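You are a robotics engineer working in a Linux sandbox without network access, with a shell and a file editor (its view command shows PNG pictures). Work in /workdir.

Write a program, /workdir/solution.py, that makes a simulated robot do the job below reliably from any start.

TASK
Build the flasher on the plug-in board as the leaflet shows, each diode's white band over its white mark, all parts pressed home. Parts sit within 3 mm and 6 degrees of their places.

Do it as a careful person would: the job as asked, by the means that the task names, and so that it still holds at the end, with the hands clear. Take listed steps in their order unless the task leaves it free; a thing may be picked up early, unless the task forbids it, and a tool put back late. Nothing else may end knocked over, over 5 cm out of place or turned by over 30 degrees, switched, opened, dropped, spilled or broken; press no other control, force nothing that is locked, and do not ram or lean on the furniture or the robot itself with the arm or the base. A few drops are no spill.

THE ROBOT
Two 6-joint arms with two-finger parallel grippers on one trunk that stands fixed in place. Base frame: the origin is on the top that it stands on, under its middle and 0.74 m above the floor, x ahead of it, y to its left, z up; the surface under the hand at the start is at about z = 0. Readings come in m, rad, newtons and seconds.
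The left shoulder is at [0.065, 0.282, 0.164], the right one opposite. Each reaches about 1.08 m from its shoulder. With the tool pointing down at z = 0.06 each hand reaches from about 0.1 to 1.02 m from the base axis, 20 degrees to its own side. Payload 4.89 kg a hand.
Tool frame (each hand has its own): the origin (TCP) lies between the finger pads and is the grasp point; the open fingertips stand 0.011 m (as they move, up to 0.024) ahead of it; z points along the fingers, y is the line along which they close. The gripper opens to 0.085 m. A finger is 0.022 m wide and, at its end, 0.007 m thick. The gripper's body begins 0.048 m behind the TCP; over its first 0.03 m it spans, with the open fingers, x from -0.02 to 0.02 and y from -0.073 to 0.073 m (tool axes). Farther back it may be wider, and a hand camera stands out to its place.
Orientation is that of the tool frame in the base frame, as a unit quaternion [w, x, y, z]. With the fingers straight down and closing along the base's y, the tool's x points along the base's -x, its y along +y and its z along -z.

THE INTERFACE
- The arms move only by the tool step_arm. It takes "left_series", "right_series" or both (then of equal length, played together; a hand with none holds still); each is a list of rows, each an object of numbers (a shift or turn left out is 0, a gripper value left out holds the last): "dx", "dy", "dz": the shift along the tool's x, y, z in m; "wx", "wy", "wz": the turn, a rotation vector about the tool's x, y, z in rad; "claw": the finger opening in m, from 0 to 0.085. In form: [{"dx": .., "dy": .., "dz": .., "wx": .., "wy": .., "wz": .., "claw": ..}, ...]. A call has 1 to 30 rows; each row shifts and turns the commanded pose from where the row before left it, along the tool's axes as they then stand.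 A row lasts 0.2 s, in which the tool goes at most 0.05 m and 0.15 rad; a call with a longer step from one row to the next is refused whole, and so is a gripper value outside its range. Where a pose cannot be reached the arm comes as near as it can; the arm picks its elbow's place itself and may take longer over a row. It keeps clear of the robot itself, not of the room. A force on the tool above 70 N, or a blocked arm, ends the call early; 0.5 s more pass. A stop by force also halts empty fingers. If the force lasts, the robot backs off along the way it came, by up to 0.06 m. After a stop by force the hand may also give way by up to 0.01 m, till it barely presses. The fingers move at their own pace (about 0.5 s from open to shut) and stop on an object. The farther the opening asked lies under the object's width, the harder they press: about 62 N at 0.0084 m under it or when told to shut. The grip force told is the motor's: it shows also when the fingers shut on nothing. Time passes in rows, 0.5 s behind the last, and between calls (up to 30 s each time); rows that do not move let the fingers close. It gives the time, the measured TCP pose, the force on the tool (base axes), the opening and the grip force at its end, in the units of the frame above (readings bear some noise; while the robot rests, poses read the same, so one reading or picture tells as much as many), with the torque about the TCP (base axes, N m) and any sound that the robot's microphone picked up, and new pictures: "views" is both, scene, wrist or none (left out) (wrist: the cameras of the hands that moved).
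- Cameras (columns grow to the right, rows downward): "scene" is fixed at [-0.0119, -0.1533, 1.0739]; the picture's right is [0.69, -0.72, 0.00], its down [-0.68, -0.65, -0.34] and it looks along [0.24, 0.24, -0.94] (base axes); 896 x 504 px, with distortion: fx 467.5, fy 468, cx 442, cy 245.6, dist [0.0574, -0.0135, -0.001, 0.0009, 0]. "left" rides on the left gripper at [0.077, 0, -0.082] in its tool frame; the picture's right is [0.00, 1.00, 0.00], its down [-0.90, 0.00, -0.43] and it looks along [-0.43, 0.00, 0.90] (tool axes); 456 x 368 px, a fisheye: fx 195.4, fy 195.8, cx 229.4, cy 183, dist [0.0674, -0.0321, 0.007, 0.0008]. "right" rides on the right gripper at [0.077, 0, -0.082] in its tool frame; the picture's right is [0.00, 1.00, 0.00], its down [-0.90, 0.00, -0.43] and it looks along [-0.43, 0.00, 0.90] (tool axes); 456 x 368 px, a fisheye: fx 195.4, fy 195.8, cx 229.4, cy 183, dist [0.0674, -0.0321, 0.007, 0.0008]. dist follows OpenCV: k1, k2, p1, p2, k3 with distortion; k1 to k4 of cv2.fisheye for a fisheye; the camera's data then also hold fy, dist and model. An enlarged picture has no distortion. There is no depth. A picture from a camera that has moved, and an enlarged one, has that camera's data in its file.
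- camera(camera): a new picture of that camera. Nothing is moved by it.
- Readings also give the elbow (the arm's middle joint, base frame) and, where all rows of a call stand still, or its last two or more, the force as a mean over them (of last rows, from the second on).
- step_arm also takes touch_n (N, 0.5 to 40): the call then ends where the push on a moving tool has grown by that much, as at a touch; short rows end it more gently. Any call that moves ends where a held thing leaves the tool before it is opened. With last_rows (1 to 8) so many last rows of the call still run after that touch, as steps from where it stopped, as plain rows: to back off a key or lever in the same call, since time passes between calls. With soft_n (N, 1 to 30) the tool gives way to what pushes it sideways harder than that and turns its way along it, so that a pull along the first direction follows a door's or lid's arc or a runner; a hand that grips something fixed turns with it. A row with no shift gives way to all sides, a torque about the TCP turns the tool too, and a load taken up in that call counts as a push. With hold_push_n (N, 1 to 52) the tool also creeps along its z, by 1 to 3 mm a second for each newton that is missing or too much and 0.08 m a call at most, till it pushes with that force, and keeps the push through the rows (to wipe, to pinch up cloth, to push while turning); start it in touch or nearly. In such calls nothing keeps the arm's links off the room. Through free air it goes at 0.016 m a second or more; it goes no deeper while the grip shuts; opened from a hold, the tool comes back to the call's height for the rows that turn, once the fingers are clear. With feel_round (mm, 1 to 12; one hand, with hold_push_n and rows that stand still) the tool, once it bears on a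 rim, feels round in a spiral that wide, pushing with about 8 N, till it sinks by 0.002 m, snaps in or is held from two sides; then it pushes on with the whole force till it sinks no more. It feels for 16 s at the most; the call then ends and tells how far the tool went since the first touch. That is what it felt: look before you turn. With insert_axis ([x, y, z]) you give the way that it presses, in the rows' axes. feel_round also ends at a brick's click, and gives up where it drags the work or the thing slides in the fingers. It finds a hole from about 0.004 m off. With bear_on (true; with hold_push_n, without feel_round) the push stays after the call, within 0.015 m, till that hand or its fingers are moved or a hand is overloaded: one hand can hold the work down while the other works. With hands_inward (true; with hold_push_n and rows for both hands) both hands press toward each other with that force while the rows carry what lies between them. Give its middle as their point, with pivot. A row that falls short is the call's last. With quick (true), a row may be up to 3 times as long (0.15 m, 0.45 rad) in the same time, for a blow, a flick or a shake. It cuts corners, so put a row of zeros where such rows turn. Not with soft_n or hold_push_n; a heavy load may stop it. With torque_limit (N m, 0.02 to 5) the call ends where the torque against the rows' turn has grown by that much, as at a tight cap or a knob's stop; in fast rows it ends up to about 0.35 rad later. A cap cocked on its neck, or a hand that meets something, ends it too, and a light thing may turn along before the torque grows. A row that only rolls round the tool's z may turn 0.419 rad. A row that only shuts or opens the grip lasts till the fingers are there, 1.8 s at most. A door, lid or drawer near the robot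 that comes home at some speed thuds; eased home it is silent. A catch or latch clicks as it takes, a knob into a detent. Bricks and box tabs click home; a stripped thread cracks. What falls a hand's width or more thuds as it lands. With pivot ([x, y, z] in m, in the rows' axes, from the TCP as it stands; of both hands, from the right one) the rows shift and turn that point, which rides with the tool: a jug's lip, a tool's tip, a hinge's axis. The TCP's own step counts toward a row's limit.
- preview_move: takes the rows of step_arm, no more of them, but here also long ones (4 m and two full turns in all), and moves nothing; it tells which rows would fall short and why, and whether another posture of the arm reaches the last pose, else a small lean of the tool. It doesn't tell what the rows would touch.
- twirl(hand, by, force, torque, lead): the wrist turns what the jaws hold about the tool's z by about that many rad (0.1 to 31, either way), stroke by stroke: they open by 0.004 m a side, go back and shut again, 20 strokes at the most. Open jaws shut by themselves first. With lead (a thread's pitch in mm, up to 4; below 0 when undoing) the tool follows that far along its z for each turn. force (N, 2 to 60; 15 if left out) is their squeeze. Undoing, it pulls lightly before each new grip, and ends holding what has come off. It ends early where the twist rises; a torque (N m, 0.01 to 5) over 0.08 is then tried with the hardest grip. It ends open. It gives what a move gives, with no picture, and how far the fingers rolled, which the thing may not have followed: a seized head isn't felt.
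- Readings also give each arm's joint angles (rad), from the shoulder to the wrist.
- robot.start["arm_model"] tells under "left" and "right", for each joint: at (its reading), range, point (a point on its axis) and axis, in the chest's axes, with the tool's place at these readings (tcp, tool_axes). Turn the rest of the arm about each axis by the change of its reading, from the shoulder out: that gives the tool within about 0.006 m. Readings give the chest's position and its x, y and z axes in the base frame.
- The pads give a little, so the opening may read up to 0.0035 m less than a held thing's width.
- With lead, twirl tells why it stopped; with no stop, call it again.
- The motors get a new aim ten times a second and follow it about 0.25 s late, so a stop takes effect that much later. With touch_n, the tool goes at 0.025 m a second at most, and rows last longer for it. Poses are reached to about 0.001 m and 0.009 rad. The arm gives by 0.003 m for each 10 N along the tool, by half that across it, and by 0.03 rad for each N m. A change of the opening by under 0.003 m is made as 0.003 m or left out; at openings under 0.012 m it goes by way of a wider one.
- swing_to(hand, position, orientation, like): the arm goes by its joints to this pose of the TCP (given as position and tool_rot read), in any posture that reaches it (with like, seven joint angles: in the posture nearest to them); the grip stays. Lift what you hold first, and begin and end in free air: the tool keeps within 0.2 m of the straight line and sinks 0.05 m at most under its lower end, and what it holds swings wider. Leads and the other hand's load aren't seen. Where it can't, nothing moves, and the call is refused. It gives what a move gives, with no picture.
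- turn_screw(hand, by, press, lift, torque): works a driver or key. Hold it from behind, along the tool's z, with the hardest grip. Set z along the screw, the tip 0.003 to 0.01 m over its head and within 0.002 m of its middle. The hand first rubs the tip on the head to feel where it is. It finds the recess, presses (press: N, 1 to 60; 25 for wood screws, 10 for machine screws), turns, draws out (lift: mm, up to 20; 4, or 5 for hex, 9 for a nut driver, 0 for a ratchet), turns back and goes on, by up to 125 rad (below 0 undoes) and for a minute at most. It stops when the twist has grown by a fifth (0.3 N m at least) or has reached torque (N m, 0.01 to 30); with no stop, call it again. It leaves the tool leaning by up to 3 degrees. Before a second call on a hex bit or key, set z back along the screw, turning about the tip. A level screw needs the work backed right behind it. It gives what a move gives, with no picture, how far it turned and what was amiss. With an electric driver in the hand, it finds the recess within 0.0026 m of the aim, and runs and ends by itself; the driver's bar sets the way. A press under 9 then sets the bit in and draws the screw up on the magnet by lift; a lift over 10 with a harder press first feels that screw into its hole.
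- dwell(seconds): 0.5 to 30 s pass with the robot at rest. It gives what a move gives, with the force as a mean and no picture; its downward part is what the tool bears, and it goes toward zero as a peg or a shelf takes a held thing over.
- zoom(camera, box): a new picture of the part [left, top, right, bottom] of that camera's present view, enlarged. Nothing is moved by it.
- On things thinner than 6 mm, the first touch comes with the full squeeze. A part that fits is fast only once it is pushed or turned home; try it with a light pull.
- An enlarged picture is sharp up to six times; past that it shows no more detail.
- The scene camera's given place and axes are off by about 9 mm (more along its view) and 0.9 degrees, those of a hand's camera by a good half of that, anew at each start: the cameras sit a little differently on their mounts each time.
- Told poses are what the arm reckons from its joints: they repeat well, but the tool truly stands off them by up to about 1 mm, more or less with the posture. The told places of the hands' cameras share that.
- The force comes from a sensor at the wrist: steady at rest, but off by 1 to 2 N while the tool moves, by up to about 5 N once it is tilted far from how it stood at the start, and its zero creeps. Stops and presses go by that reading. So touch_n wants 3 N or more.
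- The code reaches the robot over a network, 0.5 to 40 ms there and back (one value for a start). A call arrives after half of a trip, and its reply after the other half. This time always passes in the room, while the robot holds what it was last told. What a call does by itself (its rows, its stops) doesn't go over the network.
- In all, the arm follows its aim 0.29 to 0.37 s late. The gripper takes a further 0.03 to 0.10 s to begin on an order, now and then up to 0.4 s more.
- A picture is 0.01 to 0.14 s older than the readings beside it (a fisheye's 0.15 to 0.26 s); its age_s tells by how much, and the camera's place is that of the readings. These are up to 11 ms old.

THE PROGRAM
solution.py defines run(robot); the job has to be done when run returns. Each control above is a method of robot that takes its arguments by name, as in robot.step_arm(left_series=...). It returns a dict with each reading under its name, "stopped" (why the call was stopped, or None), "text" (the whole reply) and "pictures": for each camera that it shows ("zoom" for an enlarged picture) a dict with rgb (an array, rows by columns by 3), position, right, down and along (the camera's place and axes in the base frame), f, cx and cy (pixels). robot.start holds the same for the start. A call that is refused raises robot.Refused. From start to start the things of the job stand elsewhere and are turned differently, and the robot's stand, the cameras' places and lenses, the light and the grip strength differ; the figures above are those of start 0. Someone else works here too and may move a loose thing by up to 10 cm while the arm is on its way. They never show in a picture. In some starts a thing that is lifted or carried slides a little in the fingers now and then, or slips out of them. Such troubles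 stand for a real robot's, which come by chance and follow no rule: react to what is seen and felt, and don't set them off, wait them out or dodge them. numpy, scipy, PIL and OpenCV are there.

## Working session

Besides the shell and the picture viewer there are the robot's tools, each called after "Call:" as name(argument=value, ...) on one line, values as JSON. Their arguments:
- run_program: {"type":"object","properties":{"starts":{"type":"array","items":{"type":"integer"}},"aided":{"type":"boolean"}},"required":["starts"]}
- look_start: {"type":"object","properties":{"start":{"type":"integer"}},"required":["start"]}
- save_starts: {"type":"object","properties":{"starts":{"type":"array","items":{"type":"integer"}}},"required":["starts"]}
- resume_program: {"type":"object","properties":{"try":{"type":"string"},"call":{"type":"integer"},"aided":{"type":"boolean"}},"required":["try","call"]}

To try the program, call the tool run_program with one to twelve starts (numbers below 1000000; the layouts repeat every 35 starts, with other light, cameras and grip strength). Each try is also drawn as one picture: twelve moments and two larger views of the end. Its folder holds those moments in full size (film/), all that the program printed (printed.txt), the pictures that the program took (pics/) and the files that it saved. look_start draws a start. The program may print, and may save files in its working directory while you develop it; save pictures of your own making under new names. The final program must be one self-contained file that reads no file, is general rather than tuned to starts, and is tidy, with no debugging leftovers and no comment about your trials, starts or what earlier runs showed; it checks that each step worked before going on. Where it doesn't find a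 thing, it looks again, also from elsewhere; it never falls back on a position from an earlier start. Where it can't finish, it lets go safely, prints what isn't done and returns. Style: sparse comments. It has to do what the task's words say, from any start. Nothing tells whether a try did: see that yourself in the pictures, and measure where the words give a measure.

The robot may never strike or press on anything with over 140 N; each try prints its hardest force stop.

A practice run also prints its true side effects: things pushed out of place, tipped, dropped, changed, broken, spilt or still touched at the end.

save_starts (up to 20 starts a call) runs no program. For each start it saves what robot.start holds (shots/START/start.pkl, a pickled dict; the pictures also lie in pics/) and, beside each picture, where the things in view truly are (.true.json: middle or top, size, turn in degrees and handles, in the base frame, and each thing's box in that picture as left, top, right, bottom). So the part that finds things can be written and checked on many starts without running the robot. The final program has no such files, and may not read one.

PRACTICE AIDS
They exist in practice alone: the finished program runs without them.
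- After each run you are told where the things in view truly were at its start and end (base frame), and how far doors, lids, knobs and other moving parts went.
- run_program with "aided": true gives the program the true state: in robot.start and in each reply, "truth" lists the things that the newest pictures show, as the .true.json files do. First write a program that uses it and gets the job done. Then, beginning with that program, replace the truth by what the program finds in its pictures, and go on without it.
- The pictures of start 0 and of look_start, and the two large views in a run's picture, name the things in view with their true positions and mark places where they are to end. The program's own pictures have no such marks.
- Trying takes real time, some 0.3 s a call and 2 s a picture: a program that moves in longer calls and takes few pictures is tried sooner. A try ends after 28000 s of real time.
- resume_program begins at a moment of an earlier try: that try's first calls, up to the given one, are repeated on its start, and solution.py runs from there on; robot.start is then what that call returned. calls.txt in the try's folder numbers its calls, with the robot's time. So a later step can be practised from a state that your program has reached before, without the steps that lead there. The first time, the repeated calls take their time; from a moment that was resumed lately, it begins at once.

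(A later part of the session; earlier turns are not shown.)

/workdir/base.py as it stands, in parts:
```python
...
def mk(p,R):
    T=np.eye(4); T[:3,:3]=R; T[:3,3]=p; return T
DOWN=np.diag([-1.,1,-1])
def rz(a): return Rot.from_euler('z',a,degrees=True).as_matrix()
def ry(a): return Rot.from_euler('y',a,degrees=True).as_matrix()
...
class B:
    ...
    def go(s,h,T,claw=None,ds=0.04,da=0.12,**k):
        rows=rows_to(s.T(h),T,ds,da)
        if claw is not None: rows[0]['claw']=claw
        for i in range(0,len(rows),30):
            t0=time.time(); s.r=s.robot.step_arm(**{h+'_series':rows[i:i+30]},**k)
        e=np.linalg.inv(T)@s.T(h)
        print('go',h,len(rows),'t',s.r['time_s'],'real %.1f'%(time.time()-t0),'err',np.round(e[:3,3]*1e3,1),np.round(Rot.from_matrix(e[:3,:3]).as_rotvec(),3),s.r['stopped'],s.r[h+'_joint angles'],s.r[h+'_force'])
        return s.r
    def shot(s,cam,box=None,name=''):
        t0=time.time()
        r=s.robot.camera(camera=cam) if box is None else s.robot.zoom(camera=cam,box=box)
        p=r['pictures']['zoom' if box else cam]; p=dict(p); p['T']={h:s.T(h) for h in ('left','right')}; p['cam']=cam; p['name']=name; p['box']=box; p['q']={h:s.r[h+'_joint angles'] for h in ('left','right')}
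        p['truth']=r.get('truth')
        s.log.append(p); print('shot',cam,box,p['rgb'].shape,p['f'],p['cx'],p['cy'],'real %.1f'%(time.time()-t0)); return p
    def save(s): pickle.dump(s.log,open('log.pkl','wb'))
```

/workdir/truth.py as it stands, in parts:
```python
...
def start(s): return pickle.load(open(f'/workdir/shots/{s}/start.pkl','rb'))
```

View /workdir/v/a.png

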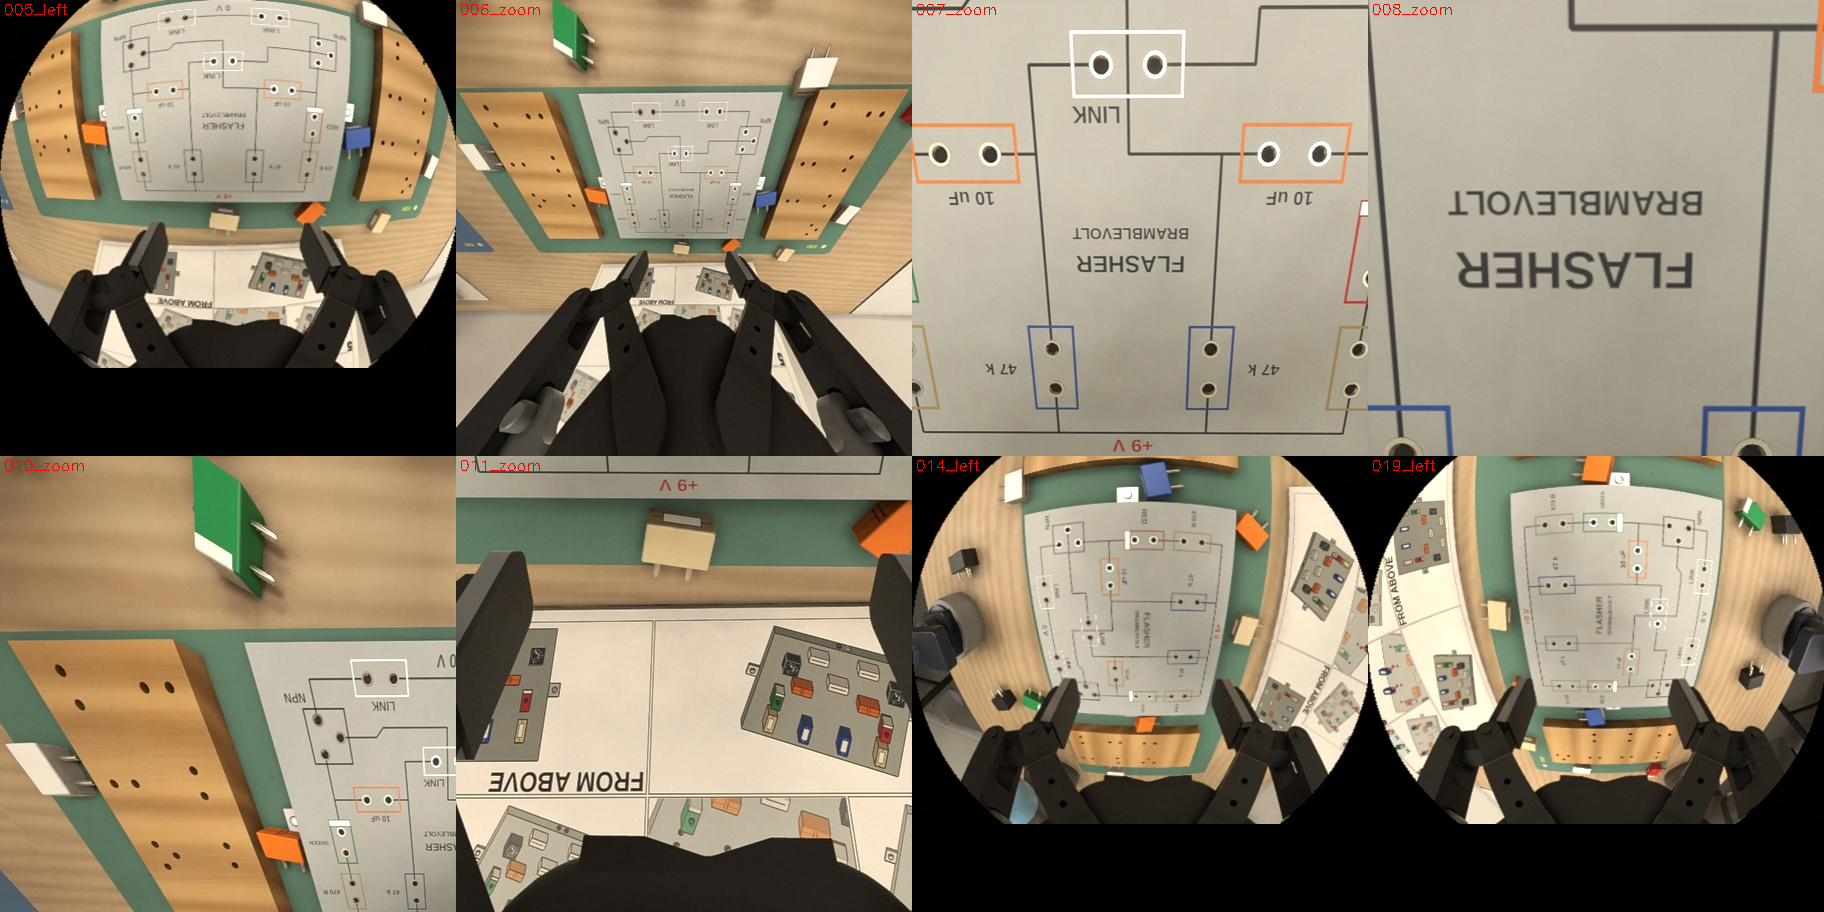

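View /workdir/v/b.png

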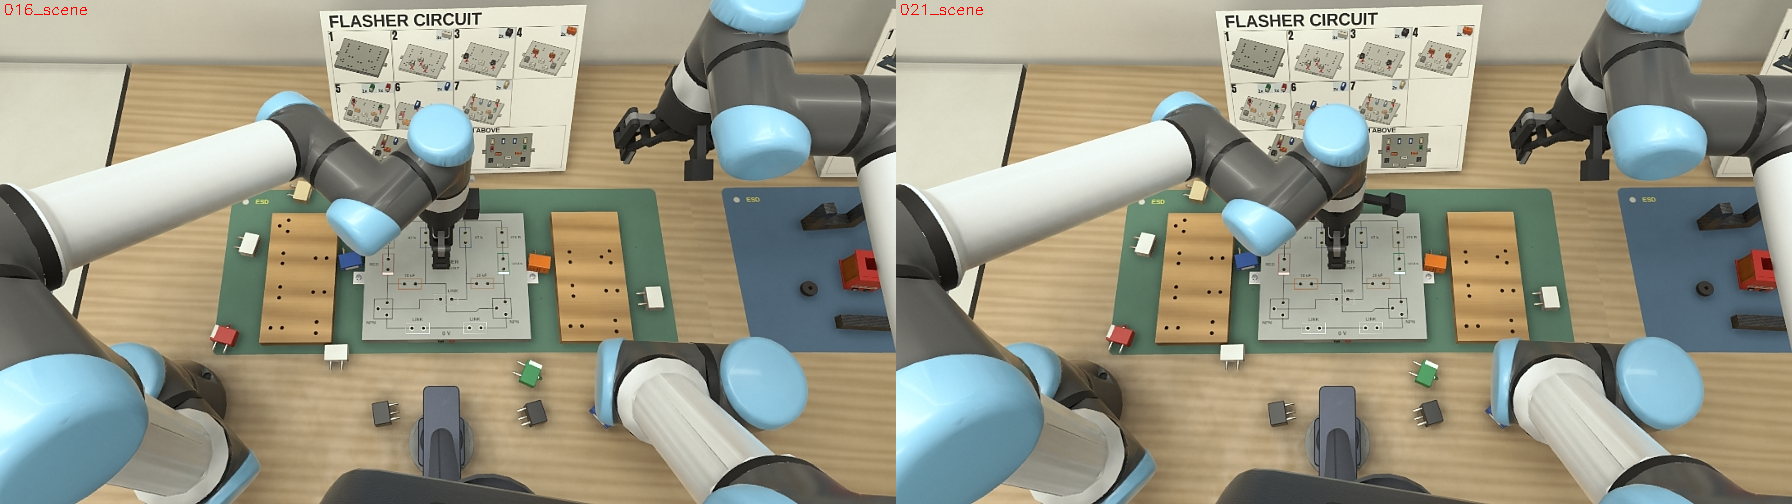

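```bash
cd /workdir; cat > kin.py <<'E'
import numpy as np
from scipy.spatial.transform import Rotation as Rot
class Arm:
    """Closed-form kinematics of one arm, measured off the told arm model."""
    def __init__(self, start, hand):
        m = start["arm_model"][hand]
        keep = [0, 1, 3, 4, 5, 6]
        pts = np.array(m["point"])[keep] + start["chest position"]
        axes = np.array(m["axis"])[keep]
        self.hand = hand
        self.side = 1.0 if hand == "left" else -1.0
        self.limits = np.array(m["range"])[keep]
        self.base = pts[0]
        across = axes[1]
        flat = lambda v: np.linalg.norm(v - across * (v @ across))
        self.upper, self.fore = flat(pts[2] - pts[1]), flat(pts[3] - pts[2])
        self.offsets = (pts[1:5] - pts[0]) @ across
        self.wrist = flat(pts[5] - pts[4] - axes[5] * ((pts[5] - pts[4]) @ axes[5]))
        self.tool = abs((np.array(m["tcp"]) + start["chest position"] - pts[4]) @ axes[5])

    def frames(self, q):
        """Tool pose and the joint centres for joint angles q (..., 6)."""
        q = np.asarray(q, float)
        yaw, pitch = -self.side * q[..., 0], q[..., 1] + q[..., 2] - q[..., 3]
        zero = np.zeros_like(yaw)
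        out = np.stack([np.cos(yaw), np.sin(yaw), zero], -1)
        across = np.stack([-np.sin(yaw), np.cos(yaw), zero], -1)
        up = np.stack([zero, zero, zero + 1], -1)
        s = lambda a: np.sin(a)[..., None]
        c = lambda a: np.cos(a)[..., None]
        elbow = self.base + self.upper * (s(q[..., 1]) * out + c(q[..., 1]) * up)
        bend = q[..., 1] + q[..., 2]
        wrist = elbow + self.fore * (s(bend) * out + c(bend) * up)
        link = c(pitch) * out - s(pitch) * up
        under = -s(pitch) * out - c(pitch) * up
        z = s(q[..., 4]) * under - self.side * c(q[..., 4]) * across
        y0 = np.cross(z, -link)
        x = -c(q[..., 5]) * link - self.side * s(q[..., 5]) * y0
        centre = wrist + self.offsets[3] * across + self.wrist * link
        T = np.zeros(q.shape[:-1] + (4, 4))
        T[..., :3, 0], T[..., :3, 1], T[..., :3, 2] = x, np.cross(z, x), z
        T[..., :3, 3], T[..., 3, 3] = centre + self.tool * z, 1
        return T, dict(across=across, elbow=elbow, wrist=wrist, link=link, centre=centre)

    def solve(self, T, flip):
        """Joint angles for poses T (..., 4, 4) with the wrist flipped (-1) or not (1); nan out of reach."""
        x, z = T[..., :3, 0], T[..., :3, 2]
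        d = T[..., :3, 3] - self.tool * z - self.base
        with np.errstate(invalid="ignore"):
            yaw = np.arctan2(d[..., 1], d[..., 0]) - np.arcsin(self.offsets[3] / np.hypot(d[..., 0], d[..., 1]))
            cy, sy = np.cos(yaw), np.sin(yaw)
            zo, za = z[..., 0] * cy + z[..., 1] * sy, z[..., 1] * cy - z[..., 0] * sy
            q5 = flip * np.arccos(np.clip(-self.side * za, -1, 1))
            pitch = np.arctan2(-flip * zo, -flip * z[..., 2])
            link = np.stack([np.cos(pitch) * cy, np.cos(pitch) * sy, -np.sin(pitch)], -1)
            r = d[..., 0] * cy + d[..., 1] * sy - self.wrist * np.cos(pitch)
            h = d[..., 2] + self.wrist * np.sin(pitch)
            q3 = np.arccos((r * r + h * h - self.upper ** 2 - self.fore ** 2) / (2 * self.upper * self.fore))
            q2 = np.arctan2(r, h) - np.arctan2(self.fore * np.sin(q3), self.upper + self.fore * np.cos(q3))
            q6 = np.arctan2(-self.side * (x * np.cross(z, -link)).sum(-1), -(x * link).sum(-1))
        q = np.stack([-self.side * yaw, q2, q3, q2 + q3 - pitch, q5, q6], -1)
        middle = self.limits.mean(1)
        return middle + (q - middle + np.pi) % (2 * np.pi) - np.pi
E
python3 - <<'E'
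from kin import *; from truth import *; from base import pose_of
import pickle
d=start(28); L=pickle.load(open('runs/005_start28/log.pkl','rb'))
for h in ('left','right'):
    A=Arm(d,h); print(A.base,A.upper,A.fore,A.offsets,A.wrist,A.tool)
    for p in (L[0],L[-1],L[-4]):
        q=np.array(p['q'][h])[[0,1,3,4,5,6]]; T,_=A.frames(q); print(np.round(np.linalg.inv(T)@p['T'][h]-np.eye(4),4)[:3].ravel(), np.round(A.solve(p['T'][h],1)-q,3))
    m=d['arm_model'][h]
    for k in range(3):
        q=np.random.uniform(A.limits[:,0],A.limits[:,1]); q[1]=0.3;q[2]=1.5; q7=np.insert(q,2,0); T=np.eye(4); T[:3,:3]=np.array(m['tool_axes']).T; T[:3,3]=m['tcp']
        for j in (6,5,4,3,1,0):
            R=Rot.from_rotvec(np.array(m['axis'][j])*(q7[j]-m['at'][j])).as_matrix(); M=np.eye(4); M[:3,:3]=R; M[:3,3]=m['point'][j]-R@m['point'][j]; T=M@T
        T[:3,3]+=d['chest position']; print(np.abs(T-A.frames(q)[0]).max(), np.round(A.solve(T,np.sign(q[4]))-q,3))
E
```

```text
[0.0602 0.4199 0.164 ] 0.4250388163573704 0.39200297238096454 [-0.13801874 -0.00704971 -0.0069515  -0.1340241 ] 0.10008433114199129 0.24204895999999998
[-0.     -0.     -0.0007  0.0002  0.     -0.      0.0001 -0.0003  0.0007
 -0.0001 -0.     -0.0004] [ 0.001 -0.    -0.001 -0.001  0.001  0.001]
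[-0.      0.0001  0.0001 -0.0001 -0.0001 -0.      0.0002  0.0001 -0.0001
 -0.0002 -0.      0.0001] [-0. -0.  0.  0. -0. -0.]
[-0.      0.001  -0.0001  0.     -0.001  -0.     -0.0002 -0.0004  0.0001
  0.0002 -0.      0.0006] [ 0.     0.     0.002  0.002 -0.     0.002]
8.566166818396725e-05 [-0. -0.  0. -0.  0.  0.]
8.50522929754377e-05 [-0.  0. -0. -0.  0.  0.]
9.141779049914867e-05 [-0.  0.  0.  0. -0.  0.]
[ 0.0602 -0.4201  0.164 ] 0.4249914196896706 0.39201744579551273 [0.13798226 0.00704213 0.00699531 0.13404788] 0.10005328609322102 0.24202069999999995
[-0.     -0.     -0.001   0.0001  0.     -0.      0.0002  0.0003  0.001
 -0.0002 -0.     -0.0002] [ 0.001 -0.001 -0.     0.    -0.     0.001]
[-0.     -0.     -0.001   0.0001  0.     -0.      0.0002  0.0004  0.001
 -0.0002 -0.     -0.0002] [ 0.001 -0.    -0.     0.    -0.     0.001]
[-0.     -0.     -0.001   0.0001  0.     -0.      0.0002  0.0004  0.001
 -0.0002 -0.     -0.0002] [ 0.001 -0.    -0.     0.    -0.     0.001]
9.823153162341614e-05 [-0. -0.  0.  0. -0. -0.]
0.00010954640629183554 [-0. -0. -0.  0. -0. -0.]
4.1027516991754e-05 [-0. -0.  0. -0. -0. -0.]
```

```bash
cd /workdir; cat >> base.py <<'E'
def frame(z,x):
    z=np.array(z,float); z/=np.linalg.norm(z); x=np.array(x,float); x-=z*(x@z); x/=np.linalg.norm(x); return np.c_[x,np.cross(z,x),z]
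def proj(p,P):
    d=np.asarray(P,float)-p['position']; c=np.stack([d@p['right'],d@p['down'],d@p['along']],-1)
    if p.get('model')=='fisheye':
        r=np.hypot(c[...,0],c[...,1]); t=np.arctan2(r,c[...,2]); k=p['dist']; td=t*(1+k[0]*t**2+k[1]*t**4+k[2]*t**6+k[3]*t**8); s=td/np.maximum(r,1e-9)
        return np.stack([p['f']*c[...,0]*s+p['cx'],p['fy']*c[...,1]*s+p['cy']],-1)
    x,y=c[...,0]/c[...,2],c[...,1]/c[...,2]
    if 'dist' in p:
        k=p['dist']; r2=x*x+y*y; s=1+k[0]*r2+k[1]*r2**2; x,y=x*s,y*s
    return np.stack([p['f']*x+p['cx'],p.get('fy',p['f'])*y+p['cy']],-1)
def boxat(p,P,half):
    u=proj(p,P); H,W=p['rgb'].shape[:2]; return [int(max(0,u[0]-half)),int(max(0,u[1]-half)),int(min(W,u[0]+half)),int(min(H,u[1]+half))]
def claw(b,h,w):
    b.r=b.robot.step_arm(**{h+'_series':[dict(claw=w)]}); print('claw',w,b.r[h+'_gripper_width'],b.r[h+'_gripper_force'],b.r['time_s'])
E
cat base.py > solution.py; cat >> solution.py <<'E'
def run(robot):
    b=B(robot); S=robot.start['pictures']['scene']
    b.go('right',mk([0.35,-0.35,0.3],DOWN))
    b.go('left',mk([0.35,0.1,0.25],DOWN))
    P=np.array([0.3,-0.05,0.2]); v=P-S['position']; v/=np.linalg.norm(v)
    R=frame([0.0,-1,0],v); R=frame(R[:,2]-v*(R[:,2]@v),v)
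    b.go('left',mk(P,frame([0,-1,-1],[-1,0,0])))
    b.go('left',mk(P,frame(R[:,2],-v)))
    for w in (0.085,0.055,0.038,0.018,0.0):
        claw(b,'left',w); b.shot('scene',boxat(S,P-R[:,2]*0.06,62),name=f'yz{w}')
    claw(b,'left',0.038)
    b.go('left',mk(P,frame(R[:,2],np.cross(v,R[:,2])*-1)))
    b.shot('scene',boxat(S,P-R[:,2]*0.06,80),name='xz')
    b.shot('scene',boxat(S,P-R[:,2]*0.2,150),name='xz')
    # hand over trial
    P=np.array([0.3,0.0,0.2])
    b.go('left',mk(P,frame([0,-1,-1],[0,1,-1])))
    claw(b,'right',0.034)
    RB=frame([0,1,-1],[-1,0,0])
    b.go('right',mk(P-RB[:,2]*0.1,RB))
    for d in (0.05,0.07,0.09,0.1):
        print(d,robot.preview_move(right_series=[dict(dz=d)])['text'])
    for d in (0.05,0.03,0.02,0.01,0.0):
        b.go('right',mk(P-RB[:,2]*d,RB),touch_n=5); print(b.r['text'].split('\n')[0])
    b.shot('scene',boxat(S,P,80)); b.shot('left'); b.shot('right')
    b.save()
E
```

```text
(no output)
```

Call:
run_program(starts=[28])

```text
start 28: the program ran to its end; ended at 34 s after 33 calls; force stops 0; side effects: none; picture: runs/006_start28/film.png
truly, at the start (base frame, m): white link plug middle [0.138, 0.172, 0.009], turned 91.0 degrees; beige resistor middle [0.446, 0.257, 0.009], turned 79.0 degrees; red diode middle [0.17, 0.361, 0.009], turned -16.0 degrees; orange capacitor middle [0.423, 0.116, 0.009], turned -36.0 degrees; blue resistor middle [0.317, 0.158, 0.009], turned -64.0 degrees; white link plug middle [0.343, 0.342, 0.009], turned -13.0 degrees; black transistor middle [0.048, 0.086, 0.015], turned -81.0 degrees; orange capacitor middle [0.309, -0.175, 0.01], turned -100.0 degrees; blue resistor middle [0.051, -0.266, 0.009], turned -48.0 degrees; green diode middle [0.113, -0.141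, 0.009], turned 65.0 degrees; white link plug middle [0.238, -0.358, 0.009], turned 2.0 degrees; beige resistor middle [0.437, -0.012, 0.009], turned -9.0 degrees; black transistor middle [0.044, -0.143, 0.015], turned 105.0 degrees; flasher leaflet middle [0.581, -0.024, 0.133], turned -88.0 degrees; parts holder middle [0.28, 0.24, 0.01], turned -90.0 degrees; parts holder middle [0.28, -0.26, 0.01], turned -90.0 degrees
truly, at the end (base frame, m): white link plug middle [0.138, 0.172, 0.009], turned 91.0 degrees; beige resistor middle [0.446, 0.257, 0.009], turned 79.0 degrees; red diode middle [0.17, 0.361, 0.009], turned -16.0 degrees; orange capacitor middle [0.423, 0.116, 0.009], turned -36.0 degrees; blue resistor middle [0.317, 0.158, 0.009], turned -64.0 degrees; white link plug middle [0.343, 0.342, 0.009], turned -13.0 degrees; black transistor middle [0.048, 0.086, 0.015], turned -81.0 degrees; orange capacitor middle [0.309, -0.175, 0.01], turned -100.0 degrees; blue resistor middle [0.051, -0.266, 0.009], turned -48.0 degrees; green diode middle [0.113, -0.141, 0.009], turned 65.0 degrees; white link plug middle [0.238, -0.358, 0.009], turned 2.0 degrees; beige resistor middle [0.437, -0.012, 0.009], turned -9.0 degrees; black transistor middle [0.044, -0.143, 0.015], turned 105.0 degrees; flasher leaflet middle [0.581, -0.024, 0.133], turned -88.0 degrees; parts holder middle [0.28, 0.24, 0.01], turned -90.0 degrees; parts holder middle [0.28, -0.26, 0.01], turned -90.0 degrees
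06, 1.574, 0.52] [0.1, 0.2, 0.2]
go left 7 t 6.3 real 1.1 err [ 0.  -1.1 -0.6] [ 0.003  0.005 -0.004] None [0.534, -0.049, 0.0, 2.353, 2.772, 0.911, 0.7] [0.3, -0.8, 2.1]
go left 12 t 9.4 real 1.9 err [-0.2 -0.   0.2] [-0.003 -0.004  0.006] None [0.339, 0.733, 0.0, 2.311, 4.763, 0.318, 2.843] [1.6, -0.7, 2.5]
claw 0.085 0.0853 0.1 10.3
shot scene [372, 170, 496, 294] (506, 896, 3) 2608.6 480.6 307.9 real 0.8
claw 0.055 0.0553 0.1 11.4
shot scene [372, 170, 496, 294] (506, 896, 3) 2608.6 480.6 307.9 real 1.0
claw 0.038 0.0385 0.0 12.5
shot scene [372, 170, 496, 294] (506, 896, 3) 2608.6 480.6 307.9 real 0.8
claw 0.018 0.0185 0.2 13.6
shot scene [372, 170, 496, 294] (506, 896, 3) 2608.6 480.6 307.9 real 0.8
claw 0.0 0.0 37.3 14.8
shot scene [372, 170, 496, 294] (506, 896, 3) 2608.6 480.6 307.9 real 0.7
claw 0.038 0.038 0.0 15.9
go left 14 t 17.2 real 0.7 err [-0.7 -0.   0.4] [ 0.003 -0.009  1.349] None [0.339, 0.73, 0.0, 2.316, 4.753, 0.318, 3.056] [1.2, -0.9, 2.6]
shot scene [354, 152, 514, 312] (506, 896, 3) 2023.6 473.3 295.6 real 1.1
shot scene [190, 83, 490, 383] (506, 896, 3) 1081.6 619.0 273.6 real 0.7
go left 25 t 23.3 real 2.9 err [ 1.   0.2 -0.4] [-0.006 -0.001 -0.   ] None [0.403, -0.188, 0.0, 2.443, 2.637, 0.864, -1.025] [0.4, -1.2, 1.8]
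claw 0.034 0.0345 0.0 24.6
go right 8 t 26.9 real 1.1 err [ 0.2 -0.1 -0.6] [0.006 0.002 0.001] None [0.175, -0.51, 0.0, 2.361, 2.019, 0.805, 0.243] [1.9, 0.2, -1.6]
0.05 every row is in reach
0.07 every row is in reach
0.09 every row is in reach
0.1 every row is in reach
go right 2 t 29.6 real 1.3 err [-0.2  0.4  0.1] [-0.007  0.     0.   ] None [0.293, -0.361, 0.0, 2.421, 2.344, 0.822, 0.407] [1.8, 0.2, -1.8]
time_s: 29.6
go right 1 t 31.1 real 1.0 err [ 0.3 -0.1  0.7] [ 0.004  0.001 -0.002] None [0.346, -0.291, 0.0, 2.429, 2.459, 0.845, 0.466] [2.5, 0.1, -1.8]
time_s: 31.1
go right 1 t 32.2 real 0.5 err [ 0.3  0.4 -0.5] [-0.005  0.001 -0.002] None [0.361, -0.26, 0.0, 2.436, 2.517, 0.843, 0.49] [2.2, -0.1, -1.5]
time_s: 32.2
go right 1 t 33.3 real 0.6 err [-0.7 -0.3  0.1] [ 0.004 -0.004  0.005] None [0.387, -0.222, 0.0, 2.436, 2.58, 0.862, 0.531] [2.1, 0.2, -2.0]
time_s: 33.3
go right 1 t 34.4 real 0.5 err [-0.1  0.   0.3] [ 0.004  0.001 -0.002] None [0.407, -0.185, 0.0, 2.436, 2.625, 0.867, 0.545] [2.9, 0.1, -2.0]
time_s: 34.4
shot scene [361, 152, 521, 312] (506, 896, 3) 2023.6 451.1 295.6 real 0.8
shot left None (368, 456, 3) 195.4 229.4 183.0 real 0.5
shot right None (368, 456, 3) 195.4 229.4 183.0 real 0.6
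```

```bash
cd /workdir; cat > g.py <<'E'
import pickle,cv2,numpy as np
from base import proj
L=pickle.load(open('runs/006_start28/log.pkl','rb'))
ims=[]
for p in L[:5]+[L[7]]:
    im=p['rgb'][:,:,::-1].copy(); im=(255*(im/255.)**0.6).astype(np.uint8)
    T=p['T']['left']
    if p['name'].startswith('yz'):
        # rectify on tool plane x=0, 4 px per mm
        ys,zs=np.meshgrid(np.arange(-80,80,.333),np.arange(-140,40,.333),indexing='ij')
        P=T[:3,3]+ys[...,None]*1e-3*T[:3,1]+zs[...,None]*1e-3*T[:3,2]
        u=proj(p,P).astype(np.float32); im=cv2.remap(im,u[...,0],u[...,1],1)
        for z in range(-140,40,20): cv2.line(im,((z+140)*3,0),((z+140)*3,480),(0,0,255),1); cv2.putText(im,str(z),((z+140)*3+2,12),0,.4,(0,0,255))
        for y in range(-80,80,20): cv2.line(im,(0,(y+80)*3),(540,(y+80)*3),(0,0,255),1); cv2.putText(im,str(y),(2,(y+80)*3+12),0,.4,(0,0,255))
    else: im=im[10:491,180:721]
    ims.append(im[:480,:540])
cv2.imwrite('v/a.png',np.vstack([np.hstack(ims[:3]),np.hstack(ims[3:])]))
cv2.imwrite('v/b.png',np.hstack([L[-2]['rgb'],L[-1]['rgb'],cv2.resize(L[6]['rgb'],(652,368))])[:,:,::-1])
E
python3 g.py
```

```text
(no output)
```

View /workdir/v/a.png

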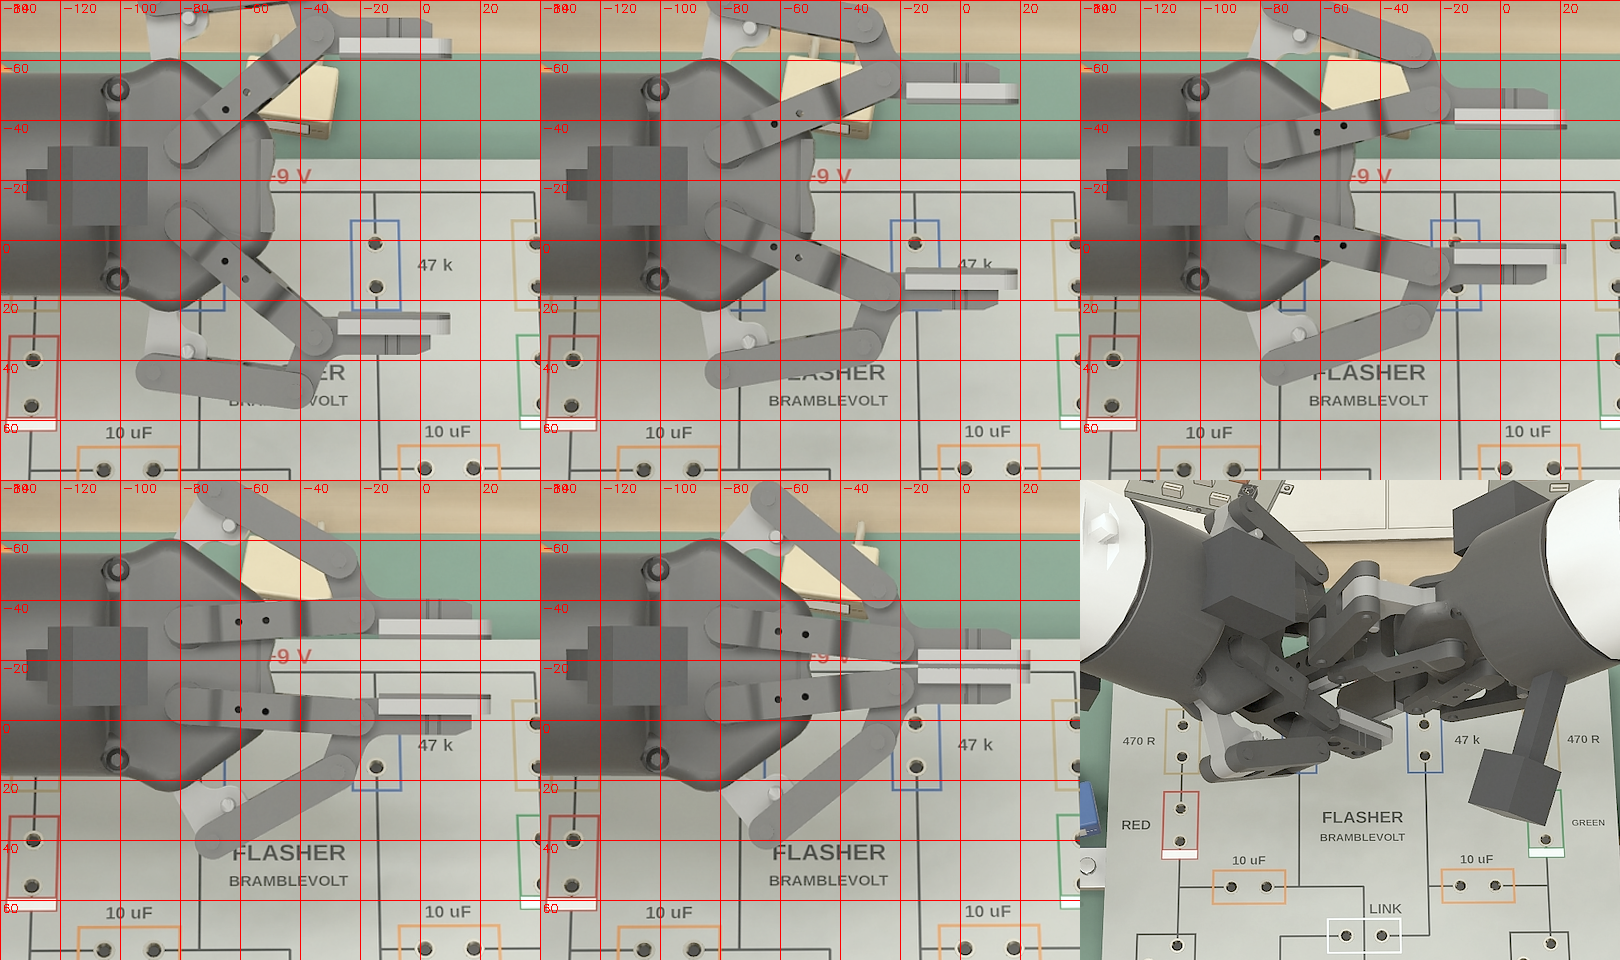

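View /workdir/v/b.png

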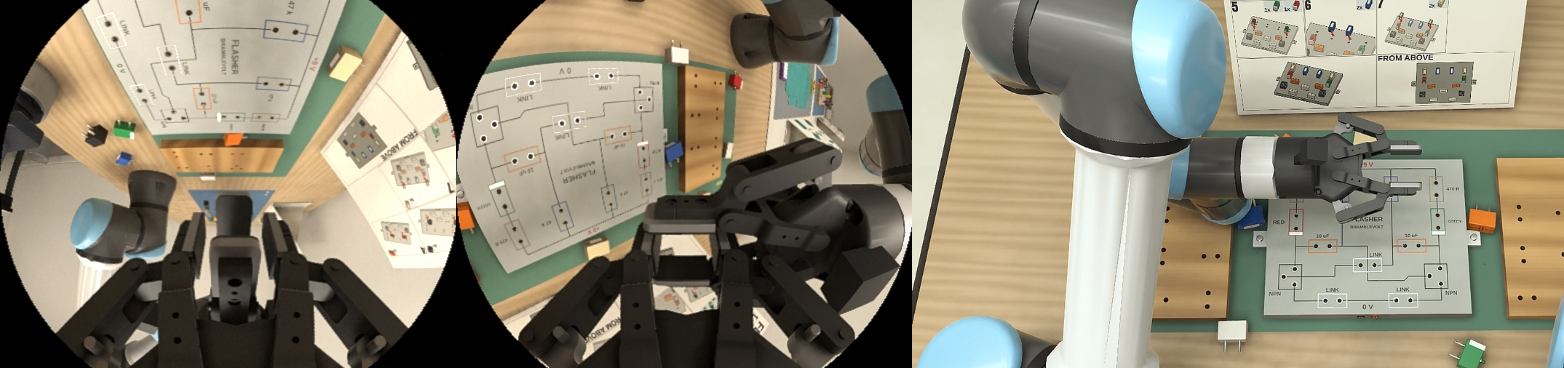

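```bash
cd /workdir
cat base.py > solution.py; cat >> solution.py <<'E'
def run(robot):
    b=B(robot); S=robot.start['pictures']['scene']
    b.go('right',mk([0.40,-0.45,0.35],DOWN))
    P=np.array([0.4,0.0,0.12])
    b.go('left',mk([0.4,0.0,0.25],DOWN))
    v=P+[0,0,0.07]-S['position']; v/=np.linalg.norm(v)
    R=frame(np.array([0,0,-1])+v*v[2],[-1,0,0]); R=frame(R[:,2],np.cross(R[:,2],v)*np.sign(-np.cross(R[:,2],v)[0]))
    b.go('left',mk(P,R)); claw(b,'left',0.038)
    b.shot('scene',boxat(S,P-R[:,2]*0.06,75),name='xz')
    b.shot('scene',boxat(S,P-R[:,2]*0.2,190),name='xz')
    claw(b,'left',0.085)
    C=np.array([0.33,-0.01,0.02])
    def look(h,yaw,tilt,dist,C,half=76):
        R=rz(yaw)@ry(tilt)@DOWN
        al=R@np.array([-0.43,0,0.903]); T=mk(C-al*dist-R@np.array([0.077,0,-0.082]),R)
        b.go(h,T); b.r=robot.dwell(seconds=0.5); p=b.shot(h,name='fish'); 
        if half: b.shot(h,boxat(p,C,half),name='board')
    for h,s in (('left',1),('right',-1)):
        for yaw,tilt,dist in ((0,25,0.33),(0,0,0.3),(-60*s,25,0.33),(-120*s,10,0.3),(50*s,20,0.3),(-90*s,-5,0.28)):
            look(h,yaw,tilt,dist,C,85)
        b.go(h,mk([0.40,0.45*s,0.35],DOWN))
    b.save()
E
```

```text
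(no output)
```

Call:
run_program(starts=[21])

```text
start 21: the program ran to its end; ended at 68 s after 57 calls; force stops 0; side effects: none; picture: runs/007_start21/film.png
truly, at the start (base frame, m): white link plug middle [0.309, 0.368, 0.009], turned -92.0 degrees; beige resistor middle [0.151, 0.034, 0.009], turned -156.0 degrees; red diode middle [0.482, 0.062, 0.009], turned 173.0 degrees; orange capacitor middle [0.137, 0.243, 0.009], turned -117.0 degrees; blue resistor middle [0.203, 0.156, 0.009], turned -105.0 degrees; white link plug middle [0.525, 0.322, 0.009], turned -20.0 degrees; black transistor middle [0.112, 0.164, 0.015], turned 113.0 degrees; orange capacitor middle [0.141, -0.059, 0.009], turned 91.0 degrees; green diode middle [0.481, -0.228, 0.009], turned -79.0 degrees; white link plug middle [0.127, -0.155, 0.009], turned -139.0 degrees; beige resistor middle [0.47, -0.009, 0.009], turned -90.0 degrees; black transistor middle [0.485, -0.175, 0.015], turned -42.0 degrees; flasher leaflet middle [0.635, -0.081, 0.133], turned -93.0 degrees; parts holder middle [0.33, 0.24, 0.01], turned -90.0 degrees; parts holder middle [0.33, -0.26, 0.01], turned -90.0 degrees
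truly, at the end (base frame, m): white link plug middle [0.309, 0.368, 0.009], turned -92.0 degrees; beige resistor middle [0.151, 0.034, 0.009], turned -156.0 degrees; red diode middle [0.482, 0.062, 0.009], turned 173.0 degrees; orange capacitor middle [0.137, 0.243, 0.009], turned -117.0 degrees; blue resistor middle [0.203, 0.156, 0.009], turned -105.0 degrees; white link plug middle [0.525, 0.322, 0.009], turned -20.0 degrees; black transistor middle [0.112, 0.164, 0.015], turned 113.0 degrees; orange capacitor middle [0.141, -0.059, 0.009], turned 91.0 degrees; blue resistor middle [0.074, -0.279, 0.009], turned -134.0 degrees; green diode middle [0.481, -0.228, 0.009], turned -79.0 degrees; white link plug middle [0.127, -0.155, 0.009], turned -139.0 degrees; beige resistor middle [0.47, -0.009, 0.009], turned -90.0 degrees; black transistor middle [0.485, -0.175, 0.015], turned -42.0 degrees; parts holder middle [0.33, -0.26, 0.01], turned -90.0 degrees; thumb nut middle [0.305, -0.63, 0.007], turned -90.0 degrees; horseshoe core middle [0.43, -0.695, 0.036], turned -86.0 degrees
43, 97, 313, 267] (456, 456, 3) 467.9 232.1 230.8 real 0.3
go left 25 t 27.6 real 2.6 err [-0.2  0.1  0.8] [-0.004 -0.003  0.   ] None [0.539, 0.007, 0.0, 1.93, 1.878, 1.23, 1.401] [0.3, 0.7, 0.8]
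shot left None (368, 456, 3) 195.4 229.4 183.0 real 0.4
shot left [144, 97, 314, 267] (456, 456, 3) 468.3 229.0 230.8 real 0.4
go left 21 t 33.5 real 2.3 err [-0.3  0.  -0.2] [ 0.001 -0.002 -0.001] None [0.606, -0.079, 0.0, 2.084, 2.056, 1.496, -0.96] [-0.4, -0.1, 0.8]
shot left None (368, 456, 3) 195.4 229.4 183.0 real 0.4
shot left [144, 97, 314, 267] (456, 456, 3) 468.3 229.0 230.8 real 0.4
go left 14 t 38.0 real 1.8 err [-1.1  0.3 -0.2] [ 0.002 -0.002  0.004] None [-0.492, -0.426, 0.0, 1.892, 1.466, 1.567, -0.497] [-0.6, 0.2, 0.4]
go right 12 t 41.2 real 1.6 err [0.5 0.2 0.4] [ 0.004 -0.001  0.001] None [0.56, 0.199, 0.0, 1.581, 1.403, 1.349, 0.517] [-1.2, 0.8, 0.4]
shot right None (368, 456, 3) 195.4 229.4 183.0 real 0.4
shot right [145, 97, 315, 267] (456, 456, 3) 468.3 226.1 230.8 real 0.3
go right 4 t 43.6 real 0.7 err [-0.3  0.2 -0.7] [-0.002 -0.006  0.   ] None [0.791, -0.054, 0.0, 1.983, 1.934, 1.573, 0.791] [0.5, 0.0, 0.6]
shot right None (368, 456, 3) 195.4 229.4 183.0 real 0.4
shot right [144, 97, 314, 267] (456, 456, 3) 468.3 229.0 230.8 real 0.4
go right 10 t 47.3 real 1.2 err [-0.4  0.3  0.4] [ 0.     0.004 -0.003] None [0.787, 0.321, 0.0, 1.414, 1.309, 1.682, -0.241] [0.0, 2.5, 1.3]
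shot right None (368, 456, 3) 195.4 229.4 183.0 real 0.4
shot right [144, 98, 314, 268] (456, 456, 3) 468.9 229.0 227.8 real 0.4
go right 9 t 50.8 real 1.2 err [-0.2 -0.1  0.1] [ 0.002  0.    -0.002] None [0.761, 0.033, 0.0, 1.88, 1.873, 1.742, -1.332] [0.6, 1.0, 0.8]
shot right None (368, 456, 3) 195.4 229.4 183.0 real 0.5
shot right [144, 98, 314, 268] (456, 456, 3) 468.9 229.0 227.8 real 0.4
go right 25 t 57.5 real 2.8 err [-0.6 -1.1  0.3] [0.002 0.003 0.002] None [0.497, -0.033, 0.0, 1.967, 1.859, 1.227, 1.36] [-1.4, -0.7, 0.4]
shot right None (368, 456, 3) 195.4 229.4 183.0 real 0.4
shot right [145, 97, 315, 267] (456, 456, 3) 468.3 226.1 230.8 real 0.4
go right 21 t 63.4 real 2.3 err [-0.1 -0.3  0. ] [ 0.001  0.004 -0.001] None [0.569, -0.119, 0.0, 2.119, 2.047, 1.501, -1.0] [-0.3, 0.2, 0.3]
shot right None (368, 456, 3) 195.4 229.4 183.0 real 0.4
shot right [144, 99, 314, 269] (456, 456, 3) 468.3 229.0 224.9 real 0.3
go right 14 t 67.9 real 1.6 err [-1.2  0.   0.8] [-0.008 -0.002 -0.004] None [-0.497, -0.424, 0.0, 1.892, 1.466, 1.562, -0.501] [-0.3, 0.0, 0.3]
```

```bash
cd /workdir; cat > g.py <<'E'
import pickle,cv2,numpy as np,glob
from base import proj
L=pickle.load(open(sorted(glob.glob('runs/*'))[-1]+'/log.pkl','rb'))
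ims=[]
for p,(k,z0,z1,x0,x1,st) in zip(L[:2],((3,-180,40,-110,110,20),(1.5,-400,40,-220,220,40))):
    im=p['rgb'][:,:,::-1].copy(); im=(255*(im/255.)**0.6).astype(np.uint8)
    T=p['T']['left']
    ys,zs=np.meshgrid(np.arange(x0,x1,1/k),np.arange(z0,z1,1/k),indexing='ij')
    P=T[:3,3]+ys[...,None]*1e-3*T[:3,0]+zs[...,None]*1e-3*T[:3,2]
    u=proj(p,P).astype(np.float32); im=cv2.remap(im,u[...,0],u[...,1],1)
    for z in range(z0,z1,st): cv2.line(im,(int((z-z0)*k),0),(int((z-z0)*k),999),(0,0,255),1); cv2.putText(im,str(z),(int((z-z0)*k)+2,12),0,.4,(0,0,255))
    for y in range(x0//st*st,x1,st): cv2.line(im,(0,int((y-x0)*k)),(999,int((y-x0)*k)),(0,0,255),1); cv2.putText(im,str(y),(2,int((y-x0)*k)+12),0,.4,(0,0,255))
    ims.append(im[:660,:660])
cv2.imwrite('v/a.png',np.hstack(ims))
bs=[p['rgb'][:,:,::-1] for p in L if p['name']=='board']
cv2.imwrite('v/b.png',np.vstack([np.hstack(bs[:3]),np.hstack(bs[9:])]))
E
python3 g.py
```

```text
(no output)
```

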